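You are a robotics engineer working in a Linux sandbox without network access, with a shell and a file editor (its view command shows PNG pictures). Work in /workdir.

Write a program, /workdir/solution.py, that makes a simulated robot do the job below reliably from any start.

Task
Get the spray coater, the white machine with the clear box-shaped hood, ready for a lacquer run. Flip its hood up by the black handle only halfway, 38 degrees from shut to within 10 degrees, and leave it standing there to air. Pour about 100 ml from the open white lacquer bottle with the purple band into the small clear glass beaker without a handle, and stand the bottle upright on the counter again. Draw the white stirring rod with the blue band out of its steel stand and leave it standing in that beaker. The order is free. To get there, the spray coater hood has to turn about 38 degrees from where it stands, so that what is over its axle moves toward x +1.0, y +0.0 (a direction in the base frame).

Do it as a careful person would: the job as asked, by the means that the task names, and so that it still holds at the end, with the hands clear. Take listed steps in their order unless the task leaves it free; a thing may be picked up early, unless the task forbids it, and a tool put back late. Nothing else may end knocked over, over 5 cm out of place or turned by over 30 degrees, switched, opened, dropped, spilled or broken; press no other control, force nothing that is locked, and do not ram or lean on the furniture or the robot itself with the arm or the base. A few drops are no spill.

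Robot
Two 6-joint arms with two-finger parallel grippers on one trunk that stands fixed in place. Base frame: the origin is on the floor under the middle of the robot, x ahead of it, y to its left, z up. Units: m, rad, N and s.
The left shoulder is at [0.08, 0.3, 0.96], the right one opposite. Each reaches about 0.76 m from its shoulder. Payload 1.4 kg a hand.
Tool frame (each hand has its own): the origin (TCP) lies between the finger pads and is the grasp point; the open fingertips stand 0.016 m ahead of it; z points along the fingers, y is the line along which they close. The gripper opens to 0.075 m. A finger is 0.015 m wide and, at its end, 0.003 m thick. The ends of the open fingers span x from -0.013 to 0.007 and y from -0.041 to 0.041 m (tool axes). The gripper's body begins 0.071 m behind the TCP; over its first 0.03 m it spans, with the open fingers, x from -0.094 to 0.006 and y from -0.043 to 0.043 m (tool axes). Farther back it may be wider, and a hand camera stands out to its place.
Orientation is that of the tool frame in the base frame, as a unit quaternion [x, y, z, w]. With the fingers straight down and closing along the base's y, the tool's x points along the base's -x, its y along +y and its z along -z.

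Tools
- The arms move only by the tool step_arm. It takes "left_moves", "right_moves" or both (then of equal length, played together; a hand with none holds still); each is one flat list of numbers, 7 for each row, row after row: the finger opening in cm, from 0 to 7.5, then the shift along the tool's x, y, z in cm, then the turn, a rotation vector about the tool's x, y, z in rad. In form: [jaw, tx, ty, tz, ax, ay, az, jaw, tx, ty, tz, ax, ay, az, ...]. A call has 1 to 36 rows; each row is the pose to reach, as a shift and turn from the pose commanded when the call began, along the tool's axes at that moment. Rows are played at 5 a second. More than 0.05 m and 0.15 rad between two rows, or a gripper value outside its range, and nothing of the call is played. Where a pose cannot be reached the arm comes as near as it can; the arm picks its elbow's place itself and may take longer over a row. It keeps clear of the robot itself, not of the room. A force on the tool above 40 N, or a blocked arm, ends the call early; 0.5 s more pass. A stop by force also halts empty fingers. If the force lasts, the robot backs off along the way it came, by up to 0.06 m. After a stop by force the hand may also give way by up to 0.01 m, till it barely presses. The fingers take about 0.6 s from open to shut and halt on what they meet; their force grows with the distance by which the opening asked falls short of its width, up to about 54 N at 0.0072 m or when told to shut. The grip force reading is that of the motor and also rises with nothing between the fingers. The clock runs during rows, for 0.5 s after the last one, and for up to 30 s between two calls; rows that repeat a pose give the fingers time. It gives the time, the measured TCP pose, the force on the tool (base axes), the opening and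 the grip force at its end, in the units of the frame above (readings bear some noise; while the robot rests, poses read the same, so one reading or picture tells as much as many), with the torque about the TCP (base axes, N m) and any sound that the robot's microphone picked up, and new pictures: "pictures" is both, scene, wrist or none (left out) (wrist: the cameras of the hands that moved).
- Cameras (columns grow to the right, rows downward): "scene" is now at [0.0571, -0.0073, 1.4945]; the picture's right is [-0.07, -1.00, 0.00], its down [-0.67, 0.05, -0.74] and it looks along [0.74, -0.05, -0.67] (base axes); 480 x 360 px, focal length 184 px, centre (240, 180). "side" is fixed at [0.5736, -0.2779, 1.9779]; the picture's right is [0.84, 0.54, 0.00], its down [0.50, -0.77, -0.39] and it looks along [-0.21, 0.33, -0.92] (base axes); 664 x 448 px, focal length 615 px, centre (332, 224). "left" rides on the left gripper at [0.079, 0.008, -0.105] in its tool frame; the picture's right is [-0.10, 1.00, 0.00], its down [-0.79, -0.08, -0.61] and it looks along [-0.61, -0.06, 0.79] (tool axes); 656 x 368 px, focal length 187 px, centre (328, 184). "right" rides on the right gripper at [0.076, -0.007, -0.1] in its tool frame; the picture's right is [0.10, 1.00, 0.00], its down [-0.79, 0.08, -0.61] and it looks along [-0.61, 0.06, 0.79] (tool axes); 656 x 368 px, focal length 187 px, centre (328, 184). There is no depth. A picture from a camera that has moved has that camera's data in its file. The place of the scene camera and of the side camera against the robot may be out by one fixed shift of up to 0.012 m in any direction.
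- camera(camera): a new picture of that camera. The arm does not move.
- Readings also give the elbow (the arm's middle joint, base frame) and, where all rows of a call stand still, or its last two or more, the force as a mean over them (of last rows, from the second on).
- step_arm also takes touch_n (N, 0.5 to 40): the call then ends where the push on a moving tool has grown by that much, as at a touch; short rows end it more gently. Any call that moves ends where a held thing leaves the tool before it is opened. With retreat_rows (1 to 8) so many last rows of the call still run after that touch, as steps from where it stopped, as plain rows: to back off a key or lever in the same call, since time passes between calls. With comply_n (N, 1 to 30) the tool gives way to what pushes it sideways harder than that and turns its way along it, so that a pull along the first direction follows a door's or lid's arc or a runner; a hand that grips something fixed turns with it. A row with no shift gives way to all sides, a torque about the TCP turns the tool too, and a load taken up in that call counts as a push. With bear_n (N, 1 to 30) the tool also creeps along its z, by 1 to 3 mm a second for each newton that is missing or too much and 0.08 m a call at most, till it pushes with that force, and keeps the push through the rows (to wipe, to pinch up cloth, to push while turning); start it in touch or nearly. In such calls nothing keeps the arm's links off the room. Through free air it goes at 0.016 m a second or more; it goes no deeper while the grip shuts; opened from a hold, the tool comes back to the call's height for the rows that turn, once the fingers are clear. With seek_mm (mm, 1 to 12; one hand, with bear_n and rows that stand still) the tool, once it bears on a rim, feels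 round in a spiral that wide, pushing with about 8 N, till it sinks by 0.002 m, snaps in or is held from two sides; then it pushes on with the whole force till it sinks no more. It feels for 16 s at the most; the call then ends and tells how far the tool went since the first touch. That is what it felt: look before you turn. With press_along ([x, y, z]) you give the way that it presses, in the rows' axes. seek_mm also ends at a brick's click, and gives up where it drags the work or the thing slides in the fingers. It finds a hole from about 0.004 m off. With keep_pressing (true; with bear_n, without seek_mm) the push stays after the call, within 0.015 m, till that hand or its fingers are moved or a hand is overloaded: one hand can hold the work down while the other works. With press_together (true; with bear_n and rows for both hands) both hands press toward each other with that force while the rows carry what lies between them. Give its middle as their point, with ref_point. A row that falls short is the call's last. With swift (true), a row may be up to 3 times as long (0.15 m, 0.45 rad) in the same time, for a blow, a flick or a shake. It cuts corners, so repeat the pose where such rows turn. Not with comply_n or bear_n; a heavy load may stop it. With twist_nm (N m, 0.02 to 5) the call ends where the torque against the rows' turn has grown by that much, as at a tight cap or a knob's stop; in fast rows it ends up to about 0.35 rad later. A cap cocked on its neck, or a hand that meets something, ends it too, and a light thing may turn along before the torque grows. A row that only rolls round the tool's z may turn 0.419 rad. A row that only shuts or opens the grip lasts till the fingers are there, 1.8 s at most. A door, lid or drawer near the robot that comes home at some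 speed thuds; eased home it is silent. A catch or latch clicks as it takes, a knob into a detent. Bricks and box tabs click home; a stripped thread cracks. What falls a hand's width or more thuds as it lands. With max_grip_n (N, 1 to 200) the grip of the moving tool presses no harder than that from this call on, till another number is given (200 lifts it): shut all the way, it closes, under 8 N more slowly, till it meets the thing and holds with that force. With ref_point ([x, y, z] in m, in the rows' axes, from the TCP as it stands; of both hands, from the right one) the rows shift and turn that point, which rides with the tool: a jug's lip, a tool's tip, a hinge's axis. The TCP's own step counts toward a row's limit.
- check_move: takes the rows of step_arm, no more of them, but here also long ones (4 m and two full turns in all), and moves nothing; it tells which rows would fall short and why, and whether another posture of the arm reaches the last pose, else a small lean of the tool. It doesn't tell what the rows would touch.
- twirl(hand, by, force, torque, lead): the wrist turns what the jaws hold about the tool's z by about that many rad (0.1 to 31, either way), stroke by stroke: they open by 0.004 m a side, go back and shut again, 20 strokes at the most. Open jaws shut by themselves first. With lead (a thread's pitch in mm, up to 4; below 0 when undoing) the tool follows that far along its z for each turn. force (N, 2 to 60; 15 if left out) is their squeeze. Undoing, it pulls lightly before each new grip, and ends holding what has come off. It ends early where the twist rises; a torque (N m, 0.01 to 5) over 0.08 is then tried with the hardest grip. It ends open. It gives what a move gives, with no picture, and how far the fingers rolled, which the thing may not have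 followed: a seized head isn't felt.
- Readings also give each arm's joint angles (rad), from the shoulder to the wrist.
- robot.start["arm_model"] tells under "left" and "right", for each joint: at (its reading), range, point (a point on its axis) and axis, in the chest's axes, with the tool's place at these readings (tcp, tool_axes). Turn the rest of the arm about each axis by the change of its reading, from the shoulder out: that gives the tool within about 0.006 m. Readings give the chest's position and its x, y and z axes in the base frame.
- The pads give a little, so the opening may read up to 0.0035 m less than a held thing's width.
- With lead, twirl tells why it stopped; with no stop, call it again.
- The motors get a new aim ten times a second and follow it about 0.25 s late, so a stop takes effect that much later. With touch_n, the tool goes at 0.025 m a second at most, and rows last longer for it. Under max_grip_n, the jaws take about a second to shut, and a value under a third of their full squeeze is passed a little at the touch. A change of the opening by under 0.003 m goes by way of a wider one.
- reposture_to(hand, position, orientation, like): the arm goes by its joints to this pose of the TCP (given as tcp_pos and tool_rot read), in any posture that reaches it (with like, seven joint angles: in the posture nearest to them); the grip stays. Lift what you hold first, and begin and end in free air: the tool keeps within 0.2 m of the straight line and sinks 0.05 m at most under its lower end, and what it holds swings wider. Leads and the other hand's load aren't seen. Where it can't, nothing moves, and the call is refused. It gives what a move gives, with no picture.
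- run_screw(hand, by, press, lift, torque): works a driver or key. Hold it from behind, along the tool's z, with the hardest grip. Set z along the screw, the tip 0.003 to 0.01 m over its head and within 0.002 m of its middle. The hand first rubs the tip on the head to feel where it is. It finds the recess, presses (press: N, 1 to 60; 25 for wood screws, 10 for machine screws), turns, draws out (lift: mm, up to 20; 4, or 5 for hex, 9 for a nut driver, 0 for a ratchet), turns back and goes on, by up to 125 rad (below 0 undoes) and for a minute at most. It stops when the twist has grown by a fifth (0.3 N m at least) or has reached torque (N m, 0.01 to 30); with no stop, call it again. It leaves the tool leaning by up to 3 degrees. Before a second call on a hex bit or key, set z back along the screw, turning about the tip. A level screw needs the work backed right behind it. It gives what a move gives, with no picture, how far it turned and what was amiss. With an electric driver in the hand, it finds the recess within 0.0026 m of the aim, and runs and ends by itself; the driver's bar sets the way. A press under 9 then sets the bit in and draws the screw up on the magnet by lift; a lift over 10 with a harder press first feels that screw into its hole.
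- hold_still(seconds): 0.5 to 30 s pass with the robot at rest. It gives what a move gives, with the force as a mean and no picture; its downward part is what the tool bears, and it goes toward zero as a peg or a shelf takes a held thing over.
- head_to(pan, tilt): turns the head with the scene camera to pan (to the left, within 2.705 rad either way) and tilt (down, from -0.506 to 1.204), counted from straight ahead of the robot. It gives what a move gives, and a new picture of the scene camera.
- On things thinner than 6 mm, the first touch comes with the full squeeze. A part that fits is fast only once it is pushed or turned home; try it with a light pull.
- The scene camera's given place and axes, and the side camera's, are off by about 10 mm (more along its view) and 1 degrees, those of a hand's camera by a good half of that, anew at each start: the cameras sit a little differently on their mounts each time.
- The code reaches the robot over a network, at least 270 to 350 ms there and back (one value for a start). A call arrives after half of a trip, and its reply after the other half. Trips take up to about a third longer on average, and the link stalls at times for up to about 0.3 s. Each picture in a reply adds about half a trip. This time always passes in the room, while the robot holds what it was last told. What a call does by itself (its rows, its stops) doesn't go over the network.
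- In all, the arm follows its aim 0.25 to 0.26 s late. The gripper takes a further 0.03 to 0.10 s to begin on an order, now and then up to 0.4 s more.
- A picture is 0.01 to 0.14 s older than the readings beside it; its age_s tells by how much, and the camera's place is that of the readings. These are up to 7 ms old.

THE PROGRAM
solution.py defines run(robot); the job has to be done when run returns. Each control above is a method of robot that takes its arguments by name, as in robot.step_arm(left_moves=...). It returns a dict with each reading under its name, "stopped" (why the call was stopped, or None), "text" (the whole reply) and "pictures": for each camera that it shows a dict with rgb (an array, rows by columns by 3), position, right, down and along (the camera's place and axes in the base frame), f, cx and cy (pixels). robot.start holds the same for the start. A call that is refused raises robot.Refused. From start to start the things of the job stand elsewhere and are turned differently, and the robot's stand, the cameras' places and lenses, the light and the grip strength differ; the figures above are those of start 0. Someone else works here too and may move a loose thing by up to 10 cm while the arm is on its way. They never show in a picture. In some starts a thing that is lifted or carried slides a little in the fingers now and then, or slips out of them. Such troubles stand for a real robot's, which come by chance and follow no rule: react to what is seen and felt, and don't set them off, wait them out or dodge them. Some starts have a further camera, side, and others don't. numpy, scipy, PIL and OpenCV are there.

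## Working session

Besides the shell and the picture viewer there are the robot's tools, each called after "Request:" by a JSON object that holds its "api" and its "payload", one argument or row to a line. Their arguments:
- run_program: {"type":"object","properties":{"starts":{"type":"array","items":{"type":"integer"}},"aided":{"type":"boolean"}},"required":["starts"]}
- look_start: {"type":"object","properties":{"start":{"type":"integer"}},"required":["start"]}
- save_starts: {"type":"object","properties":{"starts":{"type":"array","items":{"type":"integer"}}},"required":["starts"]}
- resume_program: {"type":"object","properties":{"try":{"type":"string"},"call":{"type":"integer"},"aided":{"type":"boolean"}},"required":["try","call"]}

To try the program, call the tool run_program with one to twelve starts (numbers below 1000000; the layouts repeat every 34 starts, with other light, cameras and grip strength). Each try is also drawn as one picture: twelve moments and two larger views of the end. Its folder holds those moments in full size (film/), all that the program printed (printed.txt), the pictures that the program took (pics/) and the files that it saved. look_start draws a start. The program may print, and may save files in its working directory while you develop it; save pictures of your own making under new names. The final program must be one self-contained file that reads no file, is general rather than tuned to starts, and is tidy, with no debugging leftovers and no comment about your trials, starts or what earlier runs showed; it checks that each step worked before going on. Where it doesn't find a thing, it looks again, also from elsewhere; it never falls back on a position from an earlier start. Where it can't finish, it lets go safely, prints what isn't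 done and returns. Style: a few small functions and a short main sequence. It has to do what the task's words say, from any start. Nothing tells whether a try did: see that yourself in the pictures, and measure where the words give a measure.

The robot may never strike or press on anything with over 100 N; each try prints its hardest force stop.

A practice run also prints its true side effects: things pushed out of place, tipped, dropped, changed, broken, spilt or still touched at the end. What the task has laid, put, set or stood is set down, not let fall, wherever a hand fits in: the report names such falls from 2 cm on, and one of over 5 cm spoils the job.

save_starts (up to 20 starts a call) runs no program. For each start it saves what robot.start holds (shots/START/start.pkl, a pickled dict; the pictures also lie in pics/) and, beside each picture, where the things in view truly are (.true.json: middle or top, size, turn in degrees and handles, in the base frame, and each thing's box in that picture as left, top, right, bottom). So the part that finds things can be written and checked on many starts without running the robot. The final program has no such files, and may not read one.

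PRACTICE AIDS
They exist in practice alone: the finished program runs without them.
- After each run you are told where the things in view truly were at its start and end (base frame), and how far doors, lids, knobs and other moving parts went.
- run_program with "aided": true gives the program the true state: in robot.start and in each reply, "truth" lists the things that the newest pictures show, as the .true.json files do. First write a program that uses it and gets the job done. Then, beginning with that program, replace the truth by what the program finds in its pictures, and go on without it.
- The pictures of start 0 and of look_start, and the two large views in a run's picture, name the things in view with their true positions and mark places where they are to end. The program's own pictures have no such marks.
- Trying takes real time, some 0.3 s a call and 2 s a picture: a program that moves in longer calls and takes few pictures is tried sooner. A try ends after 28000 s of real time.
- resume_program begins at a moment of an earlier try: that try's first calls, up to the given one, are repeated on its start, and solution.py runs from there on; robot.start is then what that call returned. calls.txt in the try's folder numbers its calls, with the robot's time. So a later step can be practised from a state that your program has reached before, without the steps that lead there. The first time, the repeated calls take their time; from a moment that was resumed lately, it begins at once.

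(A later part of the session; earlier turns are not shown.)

Request:
{"api": "run_program", "payload": {
  "starts": [102,103,104,105,106,107,108,109,110,111,112,113],
  "aided": true
}}

```text
start 102: the program ran to its end; ended at 19 s after 7 calls; force stops 0; side effects: none; picture: runs/006_start102/film.png
truly, at the start (base frame, m): spray coater hood middle [0.727, 0.07, 1.112], turned to -0.0 degrees (shut 0.0, open 75.0); lacquer bottle middle [0.433, -0.146, 0.994], turned -60.0 degrees; lab beaker middle [0.476, 0.059, 0.947], turned -90.0 degrees; wash counter top [0.5, -0.1, 0.9], turned -90.0 degrees; stirring rod middle [0.445, 0.174, 1.008], turned -180.0 degrees; stirring rod stand middle [0.445, 0.174, 0.937], turned -180.0 degrees; lid middle [0.52, -0.26, 0.908], turned -180.0 degrees; potting mould middle [0.5, 0.482, 0.925], turned -90.0 degrees; spray coater power switch middle [0.603, 0.202, 0.946], turned to -7.0 degrees (shut -7.0, open 7.0); spray coater start button middle [0.604, 0.154, 0.946], slid to -0.0 (shut 0.0, open 0.003); spray coater stop button middle [0.604, 0.104, 0.946], slid to -0.0 (shut 0.0, open 0.003); measuring jug middle [0.5, 0.642, 0.972], turned -90.0 degrees; wash cupboard second door middle [0.41, 0.365, 0.493], turned to 0.0 degrees (shut 0.0, open 95.0); vacuum chamber pump switch middle [0.633, 0.552, 0.943], turned to -7.0 degrees (shut -7.0, open 7.0); ultraviolet curing box power switch middle [0.713, -0.311, 1.048], turned to -7.0 degrees (shut -7.0, open 7.0); wash cupboard third door middle [0.41, -0.125, 0.493], turned to 0.0 degrees (shut 0.0, open 95.0)
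truly, at the end (base frame, m): spray coater hood middle [0.727, 0.07, 1.112], turned to -0.0 degrees (shut 0.0, open 75.0); lacquer bottle middle [0.433, -0.146, 0.994], turned -60.0 degrees; lab beaker middle [0.476, 0.059, 0.947], turned -90.0 degrees; wash counter top [0.5, -0.1, 0.9], turned -90.0 degrees; stirring rod middle [0.445, 0.174, 1.008], turned -180.0 degrees; spray coater stop button middle [0.604, 0.104, 0.946], slid to -0.0 (shut 0.0, open 0.003); spray coater start button middle [0.604, 0.154, 0.946], slid to -0.0 (shut 0.0, open 0.003); stirring rod stand middle [0.445, 0.174, 0.937], turned -180.0 degrees; spray coater power switch middle [0.603, 0.202, 0.946], turned to -7.0 degrees (shut -7.0, open 7.0); spray coater nozzle middle [0.779, 0.14, 1.121], slid to 0.0 (shut 0.0, open 0.14); lid middle [0.52, -0.26, 0.908], turned -180.0 degrees; spray coater dip tube middle [0.8, -0.15, 1.122], slid to 0.21 (shut 0.0, open 0.21); circuit board middle [0.5, -0.7, 0.908], turned -180.0 degrees; vacuum chamber vent valve middle [0.744, 0.365, 1.035], turned to 0.0 degrees (shut 0.0, open 90.0)
truly, parts that move: spray coater hood turns from 0 (shut) to 75 (open) degrees: -0 at the start, -0 to -0 on the way, -0 at the end; spray coater power switch turns from -7 (shut) to 7 (open) degrees: -7 at the start, -7 to -7 on the way, -7 at the end; spray coater start button slides from 0 (shut) to 3 (open) mm: -0 at the start, -0 to -0 on the way, -0 at the end; spray coater stop button slides from 0 (shut) to 3 (open) mm: -0 at the start, -0 to -0 on the way, -0 at the end; wash cupboard second door turns from 0 (shut) to 95 (open) degrees: 0 at the start, 0 to 0 on the way, 0 at the end; vacuum chamber pump switch turns from -7 (shut) to 7 (open) degrees: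 -7 at the start, -7 to -7 on the way, -7 at the end; ultraviolet curing box power switch turns from -7 (shut) to 7 (open) degrees: -7 at the start, -7 to -7 on the way, -7 at the end; wash cupboard third door turns from 0 (shut) to 95 (open) degrees: 0 at the start, 0 to 0 on the way, 0 at the end
park         l t=2.4 p=[0.2492 0.3999 1.075 ] err=[-0.8 -0.1 -5. ] rerr=[-0.4  0.5  0.3] f=[ 2.1 -2.1 -2.2] op=0.0749 gf=0.1 
park         r t=5.2 p=[ 0.2493 -0.4009  1.0779] err=[-0.7 -0.9 -2.1] rerr=[ 0.4  1.  -0.2] f=[ 1.1 -2.2  1.9] op=0.0751 gf=0.0 
bot          r t=9.2 p=[ 0.3112 -0.1641  1.0133] err=[1.301 3.606 3.3  ] rerr=[0.4 0.1 0.1] f=[2.5 0.3 3.5] op=0.0751 gf=0.2 
park2        r t=11.9 p=[ 0.2516 -0.4015  1.0781] err=[ 1.6 -1.5 -1.9] rerr=[ 0.1  0.2 -0.5] f=[ 0.3  2.3 -3.4] op=0.0751 gf=0.0 
rod          l t=14.4 p=[0.3699 0.1768 1.1494] err=[-4.3893  2.8    -1.3107] rerr=[0.1 0.3 0.3] f=[-4.3  0.9 -6. ] op=0.0749 gf=0.0 
hood         l t=18.8 p=[0.4817 0.0708 1.1775] err=[-4.7142  0.8    -4.0624] rerr=[1.  0.6 0. ] f=[-4.3  2.8 -5.6] op=0.0749 gf=0.0

start 103: the program ran to its end; ended at 19 s after 7 calls; force stops 0; side effects: none; picture: runs/006_start103/film.png
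truly, at the start (base frame, m): spray coater hood middle [0.727, 0.07, 1.112], turned to -0.0 degrees (shut 0.0, open 75.0); lacquer bottle middle [0.473, -0.14, 0.994], turned 142.0 degrees; lab beaker middle [0.444, -0.017, 0.947], turned -127.0 degrees; wash counter top [0.5, -0.1, 0.9], turned -90.0 degrees; stirring rod middle [0.445, 0.181, 1.008], turned -180.0 degrees; stirring rod stand middle [0.445, 0.181, 0.937], turned -180.0 degrees; lid middle [0.52, -0.26, 0.908], turned -180.0 degrees; potting mould middle [0.5, 0.489, 0.925], turned -90.0 degrees; spray coater power switch middle [0.603, 0.202, 0.946], turned to -7.0 degrees (shut -7.0, open 7.0); spray coater stop button middle [0.604, 0.104, 0.946], slid to -0.0 (shut 0.0, open 0.003); wash cupboard second door middle [0.41, 0.365, 0.493], turned to 0.0 degrees (shut 0.0, open 95.0); measuring jug middle [0.5, 0.649, 0.972], turned -90.0 degrees; vacuum chamber pump switch middle [0.633, 0.552, 0.943], turned to -7.0 degrees (shut -7.0, open 7.0); ultraviolet curing box power switch middle [0.713, -0.311, 1.048], turned to -7.0 degrees (shut -7.0, open 7.0); wash cupboard third door middle [0.41, -0.125, 0.493], turned to 0.0 degrees (shut 0.0, open 95.0); ultraviolet curing box start button middle [0.714, -0.358, 1.048], slid to -0.0 (shut 0.0, open 0.003)
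truly, at the end (base frame, m): spray coater hood middle [0.727, 0.07, 1.112], turned to -0.0 degrees (shut 0.0, open 75.0); lacquer bottle middle [0.473, -0.14, 0.994], turned 142.0 degrees; lab beaker middle [0.444, -0.017, 0.947], turned -127.0 degrees; wash counter top [0.5, -0.1, 0.9], turned -90.0 degrees; stirring rod middle [0.445, 0.181, 1.008], turned -180.0 degrees; spray coater stop button middle [0.604, 0.104, 0.946], slid to -0.0 (shut 0.0, open 0.003); spray coater start button middle [0.604, 0.154, 0.946], slid to -0.0 (shut 0.0, open 0.003); stirring rod stand middle [0.445, 0.181, 0.937], turned -180.0 degrees; spray coater power switch middle [0.603, 0.202, 0.946], turned to -7.0 degrees (shut -7.0, open 7.0); spray coater nozzle middle [0.779, 0.14, 1.121], slid to 0.0 (shut 0.0, open 0.14); lid middle [0.52, -0.26, 0.908], turned -180.0 degrees; spray coater dip tube middle [0.8, -0.15, 1.122], slid to 0.21 (shut 0.0, open 0.21); vacuum chamber vent valve middle [0.744, 0.365, 1.035], turned to 0.0 degrees (shut 0.0, open 90.0); circuit board middle [0.5, -0.7, 0.908], turned -180.0 degrees
truly, parts that move: spray coater hood turns from 0 (shut) to 75 (open) degrees: -0 at the start, -0 to -0 on the way, -0 at the end; spray coater power switch turns from -7 (shut) to 7 (open) degrees: -7 at the start, -7 to -7 on the way, -7 at the end; spray coater stop button slides from 0 (shut) to 3 (open) mm: -0 at the start, -0 to -0 on the way, -0 at the end; wash cupboard second door turns from 0 (shut) to 95 (open) degrees: 0 at the start, 0 to 0 on the way, 0 at the end; vacuum chamber pump switch turns from -7 (shut) to 7 (open) degrees: -7 at the start, -7 to -7 on the way, -7 at the end; ultraviolet curing box power switch turns from -7 (shut)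 to 7 (open) degrees: -7 at the start, -7 to -7 on the way, -7 at the end; wash cupboard third door turns from 0 (shut) to 95 (open) degrees: 0 at the start, 0 to 0 on the way, 0 at the end; ultraviolet curing box start button slides from 0 (shut) to 3 (open) mm: -0 at the start, -0 to -0 on the way, -0 at the end
park         l t=2.4 p=[0.2485 0.399  1.0801] err=[-1.5 -1.   0.1] rerr=[ 0.1  0.2 -0.1] f=[ 1.4 -2.1 -0.1] op=0.075 gf=0.0 
park         r t=5.0 p=[ 0.2493 -0.401   1.0799] err=[-0.7 -1.  -0.1] rerr=[-0.1  0.3 -0.3] f=[-0.1  1.7 -1.4] op=0.0753 gf=0.1 
bot          r t=9.3 p=[ 0.3501 -0.1621  1.0142] err=[ 0.201 -0.394  4.2  ] rerr=[ 0.3 -0.2 -0.2] f=[-2.3  1.2  2.3] op=0.0753 gf=0.0 
park2        r t=12.1 p=[ 0.2518 -0.399   1.0773] err=[ 1.8  1.  -2.7] rerr=[ 0.2  0.2 -0.2] f=[ 0.8  2.9 -0.4] op=0.0753 gf=0.0 
rod          l t=14.5 p=[0.372  0.1812 1.1528] err=[-2.2893  0.2     2.0893] rerr=[-0.3 -0.5  0. ] f=[-4.5  1.4 -6.3] op=0.075 gf=0.0 
hood         l t=19.1 p=[0.4848 0.0691 1.1834] err=[-1.6142 -0.9     1.8376] rerr=[ 0.2 -0.2 -0.4] f=[-5.6  5.2 -6.8] op=0.075 gf=0.1

start 104: the program ran to its end; ended at 18 s after 7 calls; force stops 0; side effects: none; picture: runs/006_start104/film.png
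truly, at the start (base frame, m): spray coater hood middle [0.727, -0.03, 1.112], turned to -0.0 degrees (shut 0.0, open 75.0); lacquer bottle middle [0.5, -0.213, 0.994], turned -44.0 degrees; lab beaker middle [0.436, 0.045, 0.947], turned 22.0 degrees; wash counter top [0.5, -0.2, 0.9], turned -90.0 degrees; stirring rod middle [0.445, 0.173, 1.008], turned -180.0 degrees; stirring rod stand middle [0.445, 0.173, 0.937], turned -180.0 degrees; lid middle [0.52, -0.36, 0.908], turned -180.0 degrees; potting mould middle [0.5, 0.481, 0.925], turned -90.0 degrees; spray coater power switch middle [0.603, 0.102, 0.946], turned to -7.0 degrees (shut -7.0, open 7.0); vacuum chamber pump switch middle [0.633, 0.452, 0.943], turned to -7.0 degrees (shut -7.0, open 7.0); vacuum chamber power switch middle [0.633, 0.496, 0.943], turned to -7.0 degrees (shut -7.0, open 7.0); spray coater start button middle [0.604, 0.054, 0.946], slid to -0.0 (shut 0.0, open 0.003); measuring jug middle [0.5, 0.641, 0.972], turned -90.0 degrees; wash cupboard second door middle [0.41, 0.265, 0.493], turned to 0.0 degrees (shut 0.0, open 95.0); wash cupboard third door middle [0.41, -0.225, 0.493], turned to 0.0 degrees (shut 0.0, open 95.0); spray coater stop button middle [0.604, 0.004, 0.946], slid to -0.0 (shut 0.0, open 0.003)
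truly, at the end (base frame, m): spray coater hood middle [0.727, -0.03, 1.112], turned to -0.0 degrees (shut 0.0, open 75.0); lacquer bottle middle [0.5, -0.213, 0.994], turned -44.0 degrees; lab beaker middle [0.436, 0.045, 0.947], turned 22.0 degrees; wash counter top [0.5, -0.2, 0.9], turned -90.0 degrees; stirring rod middle [0.445, 0.173, 1.008], turned -180.0 degrees; lid middle [0.52, -0.36, 0.908], turned -180.0 degrees; stirring rod stand middle [0.445, 0.173, 0.937], turned -180.0 degrees; spray coater stop button middle [0.604, 0.004, 0.946], slid to -0.0 (shut 0.0, open 0.003); spray coater start button middle [0.604, 0.054, 0.946], slid to -0.0 (shut 0.0, open 0.003); spray coater power switch middle [0.603, 0.102, 0.946], turned to -7.0 degrees (shut -7.0, open 7.0); spray coater nozzle middle [0.779, 0.04, 1.121], slid to 0.0 (shut 0.0, open 0.14)
truly, parts that move: spray coater hood turns from 0 (shut) to 75 (open) degrees: -0 at the start, -0 to -0 on the way, -0 at the end; spray coater power switch turns from -7 (shut) to 7 (open) degrees: -7 at the start, -7 to -7 on the way, -7 at the end; vacuum chamber pump switch turns from -7 (shut) to 7 (open) degrees: -7 at the start, -7 to -7 on the way, -7 at the end; vacuum chamber power switch turns from -7 (shut) to 7 (open) degrees: -7 at the start, -7 to -7 on the way, -7 at the end; spray coater start button slides from 0 (shut) to 3 (open) mm: -0 at the start, -0 to -0 on the way, -0 at the end; wash cupboard second door turns from 0 (shut) to 95 (open) degrees: 0 at the start, 0 to 0 on the way, 0 at the end; wash cupboard third door turns from 0 (shut) to 95 (open) degrees: 0 at the start, 0 to 0 on the way, 0 at the end; spray coater stop button slides from 0 (shut) to 3 (open) mm: -0 at the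 start, -0 to -0 on the way, -0 at the end
park         l t=2.4 p=[0.2488 0.4004 1.0772] err=[-1.2  0.4 -2.8] rerr=[-0.2  0.7  0.4] f=[ 0.6 -2.1 -4.7] op=0.0748 gf=0.0 
park         r t=5.0 p=[ 0.2487 -0.4008  1.077 ] err=[-1.3 -0.8 -3. ] rerr=[ 0.   0.5 -0.4] f=[ 0.6  2.7 -3.8] op=0.0749 gf=0.1 
bot          r t=8.9 p=[ 0.3769 -0.2343  1.0123] err=[0.001 0.406 2.3  ] rerr=[0.3 0.2 0.3] f=[-0.1  0.5  3.1] op=0.0749 gf=0.1 
park2        r t=11.2 p=[ 0.2487 -0.3997  1.0778] err=[-1.3  0.3 -2.2] rerr=[-0.   0.2 -0.5] f=[-0.5  2.9 -6.1] op=0.0749 gf=0.1 
rod          l t=13.6 p=[0.3727 0.1728 1.1513] err=[-1.5893 -0.2     0.5893] rerr=[ 0.  -0.1  0.3] f=[-4.6  1.  -6.9] op=0.0748 gf=0.0 
hood         l t=17.5 p=[0.3991 0.0307 1.24  ] err=[-87.3142  60.7     58.4376] rerr=[ 3.5 -4.9 -3. ] f=[-0.5  1.3 -2.2] op=0.0748 gf=0.0

start 105: the program ran to its end; ended at 19 s after 7 calls; force stops 0; side effects: none; picture: runs/006_start105/film.png
truly, at the start (base frame, m): spray coater hood middle [0.727, 0.07, 1.112], turned to -0.0 degrees (shut 0.0, open 75.0); lacquer bottle middle [0.442, -0.193, 0.994], turned -27.0 degrees; lab beaker middle [0.542, -0.039, 0.947], turned -56.0 degrees; wash counter top [0.5, -0.1, 0.9], turned -90.0 degrees; stirring rod middle [0.445, 0.182, 1.008], turned -180.0 degrees; stirring rod stand middle [0.445, 0.182, 0.937], turned -180.0 degrees; lid middle [0.52, -0.26, 0.908], turned -180.0 degrees; potting mould middle [0.5, 0.49, 0.925], turned -90.0 degrees; spray coater power switch middle [0.603, 0.202, 0.946], turned to -7.0 degrees (shut -7.0, open 7.0); spray coater start button middle [0.604, 0.154, 0.946], slid to -0.0 (shut 0.0, open 0.003); spray coater stop button middle [0.604, 0.104, 0.946], slid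 to -0.0 (shut 0.0, open 0.003); wash cupboard second door middle [0.41, 0.365, 0.493], turned to 0.0 degrees (shut 0.0, open 95.0); measuring jug middle [0.5, 0.649, 0.972], turned -90.0 degrees; vacuum chamber pump switch middle [0.633, 0.552, 0.943], turned to -7.0 degrees (shut -7.0, open 7.0); ultraviolet curing box power switch middle [0.713, -0.311, 1.048], turned to -7.0 degrees (shut -7.0, open 7.0); wash cupboard third door middle [0.41, -0.125, 0.493], turned to 0.0 degrees (shut 0.0, open 95.0)
truly, at the end (base frame, m): spray coater hood middle [0.727, 0.07, 1.112], turned to -0.0 degrees (shut 0.0, open 75.0); lacquer bottle middle [0.442, -0.193, 0.994], turned -27.0 degrees; lab beaker middle [0.542, -0.039, 0.947], turned -56.0 degrees; wash counter top [0.5, -0.1, 0.9], turned -90.0 degrees; stirring rod middle [0.445, 0.182, 1.008], turned -180.0 degrees; spray coater stop button middle [0.604, 0.104, 0.946], slid to -0.0 (shut 0.0, open 0.003); spray coater start button middle [0.604, 0.154, 0.946], slid to -0.0 (shut 0.0, open 0.003); stirring rod stand middle [0.445, 0.182, 0.937], turned -180.0 degrees; spray coater power switch middle [0.603, 0.202, 0.946], turned to -7.0 degrees (shut -7.0, open 7.0); spray coater nozzle middle [0.779, 0.14, 1.121], slid to 0.0 (shut 0.0, open 0.14); lid middle [0.52, -0.26, 0.908], turned -180.0 degrees; spray coater dip tube middle [0.8, -0.15, 1.122], slid to 0.21 (shut 0.0, open 0.21); vacuum chamber vent valve middle [0.744, 0.365, 1.035], turned to 0.0 degrees (shut 0.0, open 90.0); circuit board middle [0.5, -0.7, 0.908], turned -180.0 degrees
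truly, parts that move: spray coater hood turns from 0 (shut) to 75 (open) degrees: -0 at the start, -0 to -0 on the way, -0 at the end; spray coater power switch turns from -7 (shut) to 7 (open) degrees: -7 at the start, -7 to -7 on the way, -7 at the end; spray coater start button slides from 0 (shut) to 3 (open) mm: -0 at the start, -0 to -0 on the way, -0 at the end; spray coater stop button slides from 0 (shut) to 3 (open) mm: -0 at the start, -0 to -0 on the way, -0 at the end; wash cupboard second door turns from 0 (shut) to 95 (open) degrees: 0 at the start, 0 to 0 on the way, 0 at the end; vacuum chamber pump switch turns from -7 (shut) to 7 (open) degrees: -7 at the start, -7 to -7 on the way, -7 at the end; ultraviolet curing box power switch turns from -7 (shut) to 7 (open) degrees: -7 at the start, -7 to -7 on the way, -7 at the end; wash cupboard third door turns from 0 (shut) to 95 (open) degrees: 0 at the start, 0 to 0 on the way, 0 at the end
park         l t=2.4 p=[0.2488 0.3995 1.0811] err=[-1.2 -0.5  1.1] rerr=[0.2 0.4 0.2] f=[-0.1 -2.6  0.4] op=0.0751 gf=0.1 
park         r t=5.0 p=[ 0.2485 -0.3991  1.0786] err=[-1.5  0.9 -1.4] rerr=[ 0.6  1.  -0.5] f=[1.3 0.8 1.3] op=0.075 gf=0.0 
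bot          r t=8.9 p=[ 0.3207 -0.2168  1.0143] err=[ 1.801 -2.094  4.3  ] rerr=[ 0.4 -0.   0.2] f=[-0.3 -1.   3.4] op=0.075 gf=0.0 
park2        r t=11.5 p=[ 0.2493 -0.402   1.0776] err=[-0.7 -2.  -2.4] rerr=[ 0.1  0.4 -0.1] f=[ 1.4  3.  -4. ] op=0.075 gf=0.1 
rod          l t=13.9 p=[0.3754 0.1817 1.151 ] err=[ 1.1107 -0.3     0.2893] rerr=[ 0.  -0.5  0. ] f=[-4.3  0.9 -6.2] op=0.0751 gf=0.1 
hood         l t=18.3 p=[0.4832 0.0686 1.1814] err=[-3.2142 -1.4    -0.1624] rerr=[ 0.4 -0.1 -0.3] f=[-4.1  2.2 -4.4] op=0.0751 gf=0.0

start 106: the program ran to its end; ended at 19 s after 7 calls; force stops 0; side effects: none; picture: runs/006_start106/film.png
truly, at the start (base frame, m): spray coater hood middle [0.727, 0.07, 1.112], turned to -0.0 degrees (shut 0.0, open 75.0); lacquer bottle middle [0.541, -0.137, 0.994], turned -10.0 degrees; lab beaker middle [0.556, 0.02, 0.947], turned 93.0 degrees; wash counter top [0.5, -0.1, 0.9], turned -90.0 degrees; stirring rod middle [0.445, 0.151, 1.008], turned -180.0 degrees; stirring rod stand middle [0.445, 0.151, 0.937], turned -180.0 degrees; lid middle [0.52, -0.26, 0.908], turned -180.0 degrees; potting mould middle [0.5, 0.459, 0.925], turned -90.0 degrees; spray coater power switch middle [0.603, 0.202, 0.946], turned to -7.0 degrees (shut -7.0, open 7.0); spray coater stop button middle [0.604, 0.104, 0.946], slid to -0.0 (shut 0.0, open 0.003); measuring jug middle [0.5, 0.619, 0.972], turned -90.0 degrees; wash cupboard second door middle [0.41, 0.365, 0.493], turned to 0.0 degrees (shut 0.0, open 95.0); vacuum chamber pump switch middle [0.633, 0.552, 0.943], turned to -7.0 degrees (shut -7.0, open 7.0); ultraviolet curing box power switch middle [0.713, -0.311, 1.048], turned to -7.0 degrees (shut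 -7.0, open 7.0); wash cupboard third door middle [0.41, -0.125, 0.493], turned to 0.0 degrees (shut 0.0, open 95.0); vacuum chamber power switch middle [0.633, 0.596, 0.943], turned to -7.0 degrees (shut -7.0, open 7.0)
truly, at the end (base frame, m): spray coater hood middle [0.727, 0.07, 1.112], turned to -0.0 degrees (shut 0.0, open 75.0); lacquer bottle middle [0.541, -0.137, 0.994], turned -10.0 degrees; lab beaker middle [0.556, 0.02, 0.947], turned 93.0 degrees; wash counter top [0.5, -0.1, 0.9], turned -90.0 degrees; stirring rod middle [0.445, 0.151, 1.008], turned -180.0 degrees; spray coater stop button middle [0.604, 0.104, 0.946], slid to -0.0 (shut 0.0, open 0.003); stirring rod stand middle [0.445, 0.151, 0.937], turned -180.0 degrees; spray coater start button middle [0.604, 0.154, 0.946], slid to -0.0 (shut 0.0, open 0.003); spray coater power switch middle [0.603, 0.202, 0.946], turned to -7.0 degrees (shut -7.0, open 7.0); spray coater nozzle middle [0.779, 0.14, 1.121], slid to 0.0 (shut 0.0, open 0.14); lid middle [0.52, -0.26, 0.908], turned -180.0 degrees; spray coater dip tube middle [0.8, -0.15, 1.122], slid to 0.21 (shut 0.0, open 0.21); vacuum chamber vent valve middle [0.744, 0.365, 1.035], turned to 0.0 degrees (shut 0.0, open 90.0); circuit board middle [0.5, -0.7, 0.908], turned -180.0 degrees
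truly, parts that move: spray coater hood turns from 0 (shut) to 75 (open) degrees: -0 at the start, -0 to -0 on the way, -0 at the end; spray coater power switch turns from -7 (shut) to 7 (open) degrees: -7 at the start, -7 to -7 on the way, -7 at the end; spray coater stop button slides from 0 (shut) to 3 (open) mm: -0 at the start, -0 to -0 on the way, -0 at the end; wash cupboard second door turns from 0 (shut) to 95 (open) degrees: 0 at the start, 0 to 0 on the way, 0 at the end; vacuum chamber pump switch turns from -7 (shut) to 7 (open) degrees: -7 at the start, -7 to -7 on the way, -7 at the end; ultraviolet curing box power switch turns from -7 (shut) to 7 (open) degrees: -7 at the start, -7 to -7 on the way, -7 at the end; wash cupboard third door turns from 0 (shut) to 95 (open) degrees: 0 at the start, 0 to 0 on the way, 0 at the end; vacuum chamber power switch turns from -7 (shut) to 7 (open) degrees: -7 at the start, -7 to -7 on the way, -7 at the end
park         l t=2.3 p=[0.2499 0.4007 1.0783] err=[-0.1  0.7 -1.7] rerr=[-0.1  0.6  0.6] f=[ 2.  -2.3 -1.6] op=0.0751 gf=0.0 
park         r t=4.9 p=[ 0.2503 -0.4002  1.0802] err=[ 0.3 -0.2  0.2] rerr=[-0.1  0.3 -0. ] f=[1.2 0.6 0.7] op=0.075 gf=0.0 
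bot          r t=9.3 p=[ 0.415  -0.1589  1.0085] err=[-2.899 -0.194 -1.5  ] rerr=[0.  0.2 0.1] f=[-5.4 -1.6 -0.9] op=0.075 gf=0.0 
park2        r t=12.2 p=[ 0.2481 -0.4008  1.0779] err=[-1.9 -0.8 -2.1] rerr=[-0.2  0.3  0.2] f=[ 0.7  3.8 -5.3] op=0.075 gf=0.0 
rod          l t=14.6 p=[0.3747 0.1524 1.1521] err=[0.4107 1.4    1.3893] rerr=[-0.2 -0.3  0.3] f=[-4.1  3.2 -7.6] op=0.0751 gf=0.0 
hood         l t=19.0 p=[0.4815 0.07   1.1811] err=[-4.9142  0.     -0.4624] rerr=[0.9 0.1 0. ] f=[-4.8  2.  -4.7] op=0.0751 gf=0.0

start 107: the program ran to its end; ended at 19 s after 7 calls; force stops 0; side effects: none; picture: runs/006_start107/film.png
truly, at the start (base frame, m): spray coater hood middle [0.727, 0.07, 1.112], turned to -0.0 degrees (shut 0.0, open 75.0); lacquer bottle middle [0.453, -0.185, 0.994], turned -86.0 degrees; lab beaker middle [0.554, 0.127, 0.947], turned 80.0 degrees; wash counter top [0.5, -0.1, 0.9], turned -90.0 degrees; stirring rod middle [0.474, 0.212, 1.008], turned -180.0 degrees; stirring rod stand middle [0.474, 0.212, 0.937], turned -180.0 degrees; lid middle [0.52, -0.26, 0.908], turned -180.0 degrees; potting mould middle [0.529, 0.52, 0.925], turned -90.0 degrees; spray coater power switch middle [0.603, 0.202, 0.946], turned to -7.0 degrees (shut -7.0, open 7.0); spray coater stop button middle [0.604, 0.104, 0.946], slid to -0.0 (shut 0.0, open 0.003); wash cupboard second door middle [0.41, 0.365, 0.493], turned to 0.0 degrees (shut 0.0, open 95.0); vacuum chamber pump switch middle [0.633, 0.552, 0.943], turned to -7.0 degrees (shut -7.0, open 7.0); ultraviolet curing box power switch middle [0.713, -0.311, 1.048], turned to -7.0 degrees (shut -7.0, open 7.0); wash cupboard third door middle [0.41, -0.125, 0.493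], turned to 0.0 degrees (shut 0.0, open 95.0); vacuum chamber power switch middle [0.633, 0.596, 0.943], turned to -7.0 degrees (shut -7.0, open 7.0); circuit board middle [0.5, -0.7, 0.908], turned -180.0 degrees
truly, at the end (base frame, m): spray coater hood middle [0.727, 0.07, 1.112], turned to -0.0 degrees (shut 0.0, open 75.0); lacquer bottle middle [0.453, -0.185, 0.994], turned -86.0 degrees; lab beaker middle [0.554, 0.127, 0.947], turned 80.0 degrees; wash counter top [0.5, -0.1, 0.9], turned -90.0 degrees; stirring rod middle [0.474, 0.212, 1.008], turned -180.0 degrees; spray coater stop button middle [0.604, 0.104, 0.946], slid to -0.0 (shut 0.0, open 0.003); stirring rod stand middle [0.474, 0.212, 0.937], turned -180.0 degrees; spray coater power switch middle [0.603, 0.202, 0.946], turned to -7.0 degrees (shut -7.0, open 7.0); spray coater nozzle middle [0.779, 0.14, 1.121], slid to 0.0 (shut 0.0, open 0.14); lid middle [0.52, -0.26, 0.908], turned -180.0 degrees; spray coater dip tube middle [0.8, -0.15, 1.122], slid to 0.21 (shut 0.0, open 0.21); vacuum chamber vent valve middle [0.744, 0.365, 1.035], turned to 0.0 degrees (shut 0.0, open 90.0); circuit board middle [0.5, -0.7, 0.908], turned -180.0 degrees
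truly, parts that move: spray coater hood turns from 0 (shut) to 75 (open) degrees: -0 at the start, -0 to -0 on the way, -0 at the end; spray coater power switch turns from -7 (shut) to 7 (open) degrees: -7 at the start, -7 to -7 on the way, -7 at the end; spray coater stop button slides from 0 (shut) to 3 (open) mm: -0 at the start, -0 to -0 on the way, -0 at the end; wash cupboard second door turns from 0 (shut) to 95 (open) degrees: 0 at the start, 0 to 0 on the way, 0 at the end; vacuum chamber pump switch turns from -7 (shut) to 7 (open) degrees: -7 at the start, -7 to -7 on the way, -7 at the end; ultraviolet curing box power switch turns from -7 (shut) to 7 (open) degrees: -7 at the start, -7 to -7 on the way, -7 at the end; wash cupboard third door turns from 0 (shut) to 95 (open) degrees: 0 at the start, 0 to 0 on the way, 0 at the end; vacuum chamber power switch turns from -7 (shut) to 7 (open) degrees: -7 at the start, -7 to -7 on the way, -7 at the end
park         l t=2.5 p=[0.2503 0.3977 1.0799] err=[ 0.3 -2.3 -0.1] rerr=[-0.2  0.5 -0.2] f=[-0.1  2.3  3.3] op=0.0752 gf=0.0 
park         r t=5.1 p=[ 0.2511 -0.4013  1.0803] err=[ 1.1 -1.3  0.3] rerr=[-0.1  0.3 -0. ] f=[ 0.9  0.7 -0.5] op=0.075 gf=0.1 
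bot          r t=9.2 p=[ 0.33   -0.2074  1.0123] err=[ 0.101 -0.694  2.3  ] rerr=[0.4 0.1 0.1] f=[-0.4  2.4  2.9] op=0.075 gf=0.1 
park2        r t=11.7 p=[ 0.2481 -0.4001  1.0794] err=[-1.9 -0.1 -0.6] rerr=[ 0.1  0.2 -0.2] f=[ 0.3  2.8 -5.7] op=0.075 gf=0.1 
rod          l t=14.1 p=[0.4017 0.2107 1.1516] err=[-1.5893 -1.3     0.8893] rerr=[-0.1 -0.3 -0. ] f=[-3.3  0.  -6.3] op=0.0752 gf=0.1 
hood         l t=18.7 p=[0.4805 0.0712 1.1804] err=[-5.9142  1.2    -1.1624] rerr=[ 0.7  0.  -0.1] f=[-4.5  2.3 -4.7] op=0.0752 gf=0.0

start 108: the program ran to its end; ended at 21 s after 7 calls; force stops 0; side effects: none; picture: runs/006_start108/film.png
truly, at the start (base frame, m): spray coater hood middle [0.777, 0.07, 1.112], turned to -0.0 degrees (shut 0.0, open 75.0); lacquer bottle middle [0.53, -0.164, 0.994], turned -58.0 degrees; lab beaker middle [0.578, -0.05, 0.947], turned -113.0 degrees; wash counter top [0.55, -0.1, 0.9], turned -90.0 degrees; stirring rod middle [0.495, 0.175, 1.008], turned -180.0 degrees; stirring rod stand middle [0.495, 0.175, 0.937], turned -180.0 degrees; lid middle [0.57, -0.26, 0.908], turned -180.0 degrees; potting mould middle [0.55, 0.483, 0.925], turned -90.0 degrees; spray coater power switch middle [0.653, 0.202, 0.946], turned to -7.0 degrees (shut -7.0, open 7.0); spray coater start button middle [0.654, 0.154, 0.946], slid to -0.0 (shut 0.0, open 0.003); spray coater stop button middle [0.654, 0.104, 0.946], slid to -0.0 (shut 0.0, open 0.003); measuring jug middle [0.55, 0.643, 0.972], turned -90.0 degrees; ultraviolet curing box power switch middle [0.763, -0.311, 1.048], turned to -7.0 degrees (shut -7.0, open 7.0); ultraviolet curing box start button middle [0.764, -0.358, 1.048], slid to -0.0 (shut 0.0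, open 0.003); wash cupboard second door middle [0.46, 0.365, 0.493], turned to 0.0 degrees (shut 0.0, open 95.0); ultraviolet curing box drawer middle [0.799, -0.42, 0.951], slid to 0.0 (shut 0.0, open 0.16)
truly, at the end (base frame, m): spray coater hood middle [0.777, 0.07, 1.112], turned to -0.0 degrees (shut 0.0, open 75.0); lacquer bottle middle [0.53, -0.164, 0.994], turned -58.0 degrees; lab beaker middle [0.578, -0.05, 0.947], turned -113.0 degrees; wash counter top [0.55, -0.1, 0.9], turned -90.0 degrees; stirring rod middle [0.495, 0.175, 1.008], turned -180.0 degrees; spray coater stop button middle [0.654, 0.104, 0.946], slid to -0.0 (shut 0.0, open 0.003); spray coater start button middle [0.654, 0.154, 0.946], slid to -0.0 (shut 0.0, open 0.003); stirring rod stand middle [0.495, 0.175, 0.937], turned -180.0 degrees; spray coater power switch middle [0.653, 0.202, 0.946], turned to -7.0 degrees (shut -7.0, open 7.0); spray coater nozzle middle [0.829, 0.14, 1.121], slid to 0.0 (shut 0.0, open 0.14); lid middle [0.57, -0.26, 0.908], turned -180.0 degrees; spray coater dip tube middle [0.85, -0.15, 1.122], slid to 0.21 (shut 0.0, open 0.21); vacuum chamber vent valve middle [0.794, 0.365, 1.035], turned to 0.0 degrees (shut 0.0, open 90.0)
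truly, parts that move: spray coater hood turns from 0 (shut) to 75 (open) degrees: -0 at the start, -0 to -0 on the way, -0 at the end; spray coater power switch turns from -7 (shut) to 7 (open) degrees: -7 at the start, -7 to -7 on the way, -7 at the end; spray coater start button slides from 0 (shut) to 3 (open) mm: -0 at the start, -0 to -0 on the way, -0 at the end; spray coater stop button slides from 0 (shut) to 3 (open) mm: -0 at the start, -0 to -0 on the way, -0 at the end; ultraviolet curing box power switch turns from -7 (shut) to 7 (open) degrees: -7 at the start, -7 to -7 on the way, -7 at the end; ultraviolet curing box start button slides from 0 (shut) to 3 (open) mm: -0 at the start, -0 to -0 on the way, -0 at the end; wash cupboard second door turns from 0 (shut) to 95 (open) degrees: 0 at the start, 0 to 0 on the way, 0 at the end; ultraviolet curing box drawer slides from 0 (shut) to 160 (open) mm: 0 at the start, 0 to 0 on the way, 0 at the end
park         l t=2.5 p=[0.2501 0.3992 1.0798] err=[ 0.1 -0.8 -0.2] rerr=[0.1 0.7 0.4] f=[ 0.1 -1.5 -0.3] op=0.075 gf=0.1 
park         r t=5.6 p=[ 0.2487 -0.3987  1.0814] err=[-1.3  1.3  1.4] rerr=[ 0.3  0.5 -0.1] f=[-0.3  1.8 -1.5] op=0.0751 gf=0.0 
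bot          r t=9.9 p=[ 0.407  -0.1859  1.0112] err=[ 0.101 -0.194  1.2  ] rerr=[0.1 0.  0.2] f=[-3.2  0.5 -0.4] op=0.0751 gf=0.0 
park2        r t=12.8 p=[ 0.2491 -0.4     1.0776] err=[-0.9  0.  -2.4] rerr=[-0.1 -0.  -0. ] f=[ 0.8  4.  -5.2] op=0.0751 gf=0.0 
rod          l t=15.5 p=[0.4218 0.1762 1.1525] err=[-2.4893  1.2     1.7893] rerr=[-0.1 -0.3 -0. ] f=[-3.9  1.8 -6.6] op=0.075 gf=0.0 
hood         l t=20.4 p=[0.5367 0.069  1.1834] err=[ 0.2858 -1.      1.8376] rerr=[-0.2 -0.6  0.1] f=[-6.   2.1 -5.5] op=0.075 gf=0.0

start 109: the program ran to its end; ended at 19 s after 7 calls; force stops 0; side effects: none; picture: runs/006_start109/film.png
truly, at the start (base frame, m): spray coater hood middle [0.727, 0.02, 1.112], turned to -0.0 degrees (shut 0.0, open 75.0); lacquer bottle middle [0.555, -0.213, 0.994], turned 29.0 degrees; lab beaker middle [0.556, 0.167, 0.947], turned -180.0 degrees; wash counter top [0.5, -0.15, 0.9], turned -90.0 degrees; stirring rod middle [0.445, 0.228, 1.008], turned -180.0 degrees; stirring rod stand middle [0.445, 0.228, 0.937], turned -180.0 degrees; lid middle [0.52, -0.31, 0.908], turned -180.0 degrees; potting mould middle [0.5, 0.536, 0.925], turned -90.0 degrees; spray coater power switch middle [0.603, 0.152, 0.946], turned to -7.0 degrees (shut -7.0, open 7.0); spray coater start button middle [0.604, 0.104, 0.946], slid to -0.0 (shut 0.0, open 0.003); spray coater stop button middle [0.604, 0.054, 0.946], slid to -0.0 (shut 0.0, open 0.003); vacuum chamber pump switch middle [0.633, 0.502, 0.943], turned to -7.0 degrees (shut -7.0, open 7.0); wash cupboard second door middle [0.41, 0.315, 0.493], turned to 0.0 degrees (shut 0.0, open 95.0); vacuum chamber power switch middle [0.633, 0.546, 0.943], turned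 to -7.0 degrees (shut -7.0, open 7.0); wash cupboard third door middle [0.41, -0.175, 0.493], turned to 0.0 degrees (shut 0.0, open 95.0); ultraviolet curing box power switch middle [0.713, -0.361, 1.048], turned to -7.0 degrees (shut -7.0, open 7.0)
truly, at the end (base frame, m): spray coater hood middle [0.727, 0.02, 1.112], turned to -0.0 degrees (shut 0.0, open 75.0); lacquer bottle middle [0.555, -0.213, 0.994], turned 29.0 degrees; lab beaker middle [0.556, 0.167, 0.947], turned -180.0 degrees; wash counter top [0.5, -0.15, 0.9], turned -90.0 degrees; stirring rod middle [0.445, 0.228, 1.008], turned -180.0 degrees; spray coater stop button middle [0.604, 0.054, 0.946], slid to -0.0 (shut 0.0, open 0.003); spray coater start button middle [0.604, 0.104, 0.946], slid to -0.0 (shut 0.0, open 0.003); spray coater power switch middle [0.603, 0.152, 0.946], turned to -7.0 degrees (shut -7.0, open 7.0); spray coater nozzle middle [0.779, 0.09, 1.121], slid to 0.0 (shut 0.0, open 0.14); lid middle [0.52, -0.31, 0.908], turned -180.0 degrees; stirring rod stand middle [0.445, 0.228, 0.937], turned -180.0 degrees; spray coater dip tube middle [0.8, -0.2, 1.122], slid to 0.21 (shut 0.0, open 0.21); vacuum chamber vent valve middle [0.744, 0.315, 1.035], turned to 0.0 degrees (shut 0.0, open 90.0)
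truly, parts that move: spray coater hood turns from 0 (shut) to 75 (open) degrees: -0 at the start, -0 to -0 on the way, -0 at the end; spray coater power switch turns from -7 (shut) to 7 (open) degrees: -7 at the start, -7 to -7 on the way, -7 at the end; spray coater start button slides from 0 (shut) to 3 (open) mm: -0 at the start, -0 to -0 on the way, -0 at the end; spray coater stop button slides from 0 (shut) to 3 (open) mm: -0 at the start, -0 to -0 on the way, -0 at the end; vacuum chamber pump switch turns from -7 (shut) to 7 (open) degrees: -7 at the start, -7 to -7 on the way, -7 at the end; wash cupboard second door turns from 0 (shut) to 95 (open) degrees: 0 at the start, 0 to 0 on the way, 0 at the end; vacuum chamber power switch turns from -7 (shut) to 7 (open) degrees: -7 at the start, -7 to -7 on the way, -7 at the end; wash cupboard third door turns from 0 (shut) to 95 (open) degrees: 0 at the start, 0 to 0 on the way, 0 at the end
park         l t=2.4 p=[0.252  0.4007 1.0789] err=[ 2.   0.7 -1.1] rerr=[0.  0.5 0.5] f=[ 1.7 -2.8 -3.6] op=0.075 gf=0.0 
park         r t=5.0 p=[ 0.2499 -0.3992  1.0802] err=[-0.1  0.8  0.2] rerr=[-0.1  0.3 -0. ] f=[ 1.6 -0.6  4. ] op=0.075 gf=0.0 
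bot          r t=9.2 p=[ 0.4288 -0.2345  1.0077] err=[-3.099  0.206 -2.3  ] rerr=[ 0.1  0.5 -0.4] f=[-3.7  1.1 -0.2] op=0.075 gf=0.1 
park2        r t=11.9 p=[ 0.2496 -0.3996  1.0777] err=[-0.4  0.4 -2.3] rerr=[-0.   0.3  0.1] f=[ 0.9  3.  -2.7] op=0.075 gf=0.1 
rod          l t=14.1 p=[0.3713 0.2262 1.149 ] err=[-2.9893 -1.8    -1.7107] rerr=[ 0.1 -0.   0.3] f=[-3.2 -0.9 -5.7] op=0.075 gf=0.0 
hood         l t=18.5 p=[0.4826 0.0228 1.1819] err=[-3.8142  2.8     0.3376] rerr=[0.2 0.1 0.1] f=[-7.   5.  -7.5] op=0.075 gf=0.0

start 110: the program ran to its end; ended at 19 s after 7 calls; force stops 0; side effects: none; picture: runs/006_start110/film.png
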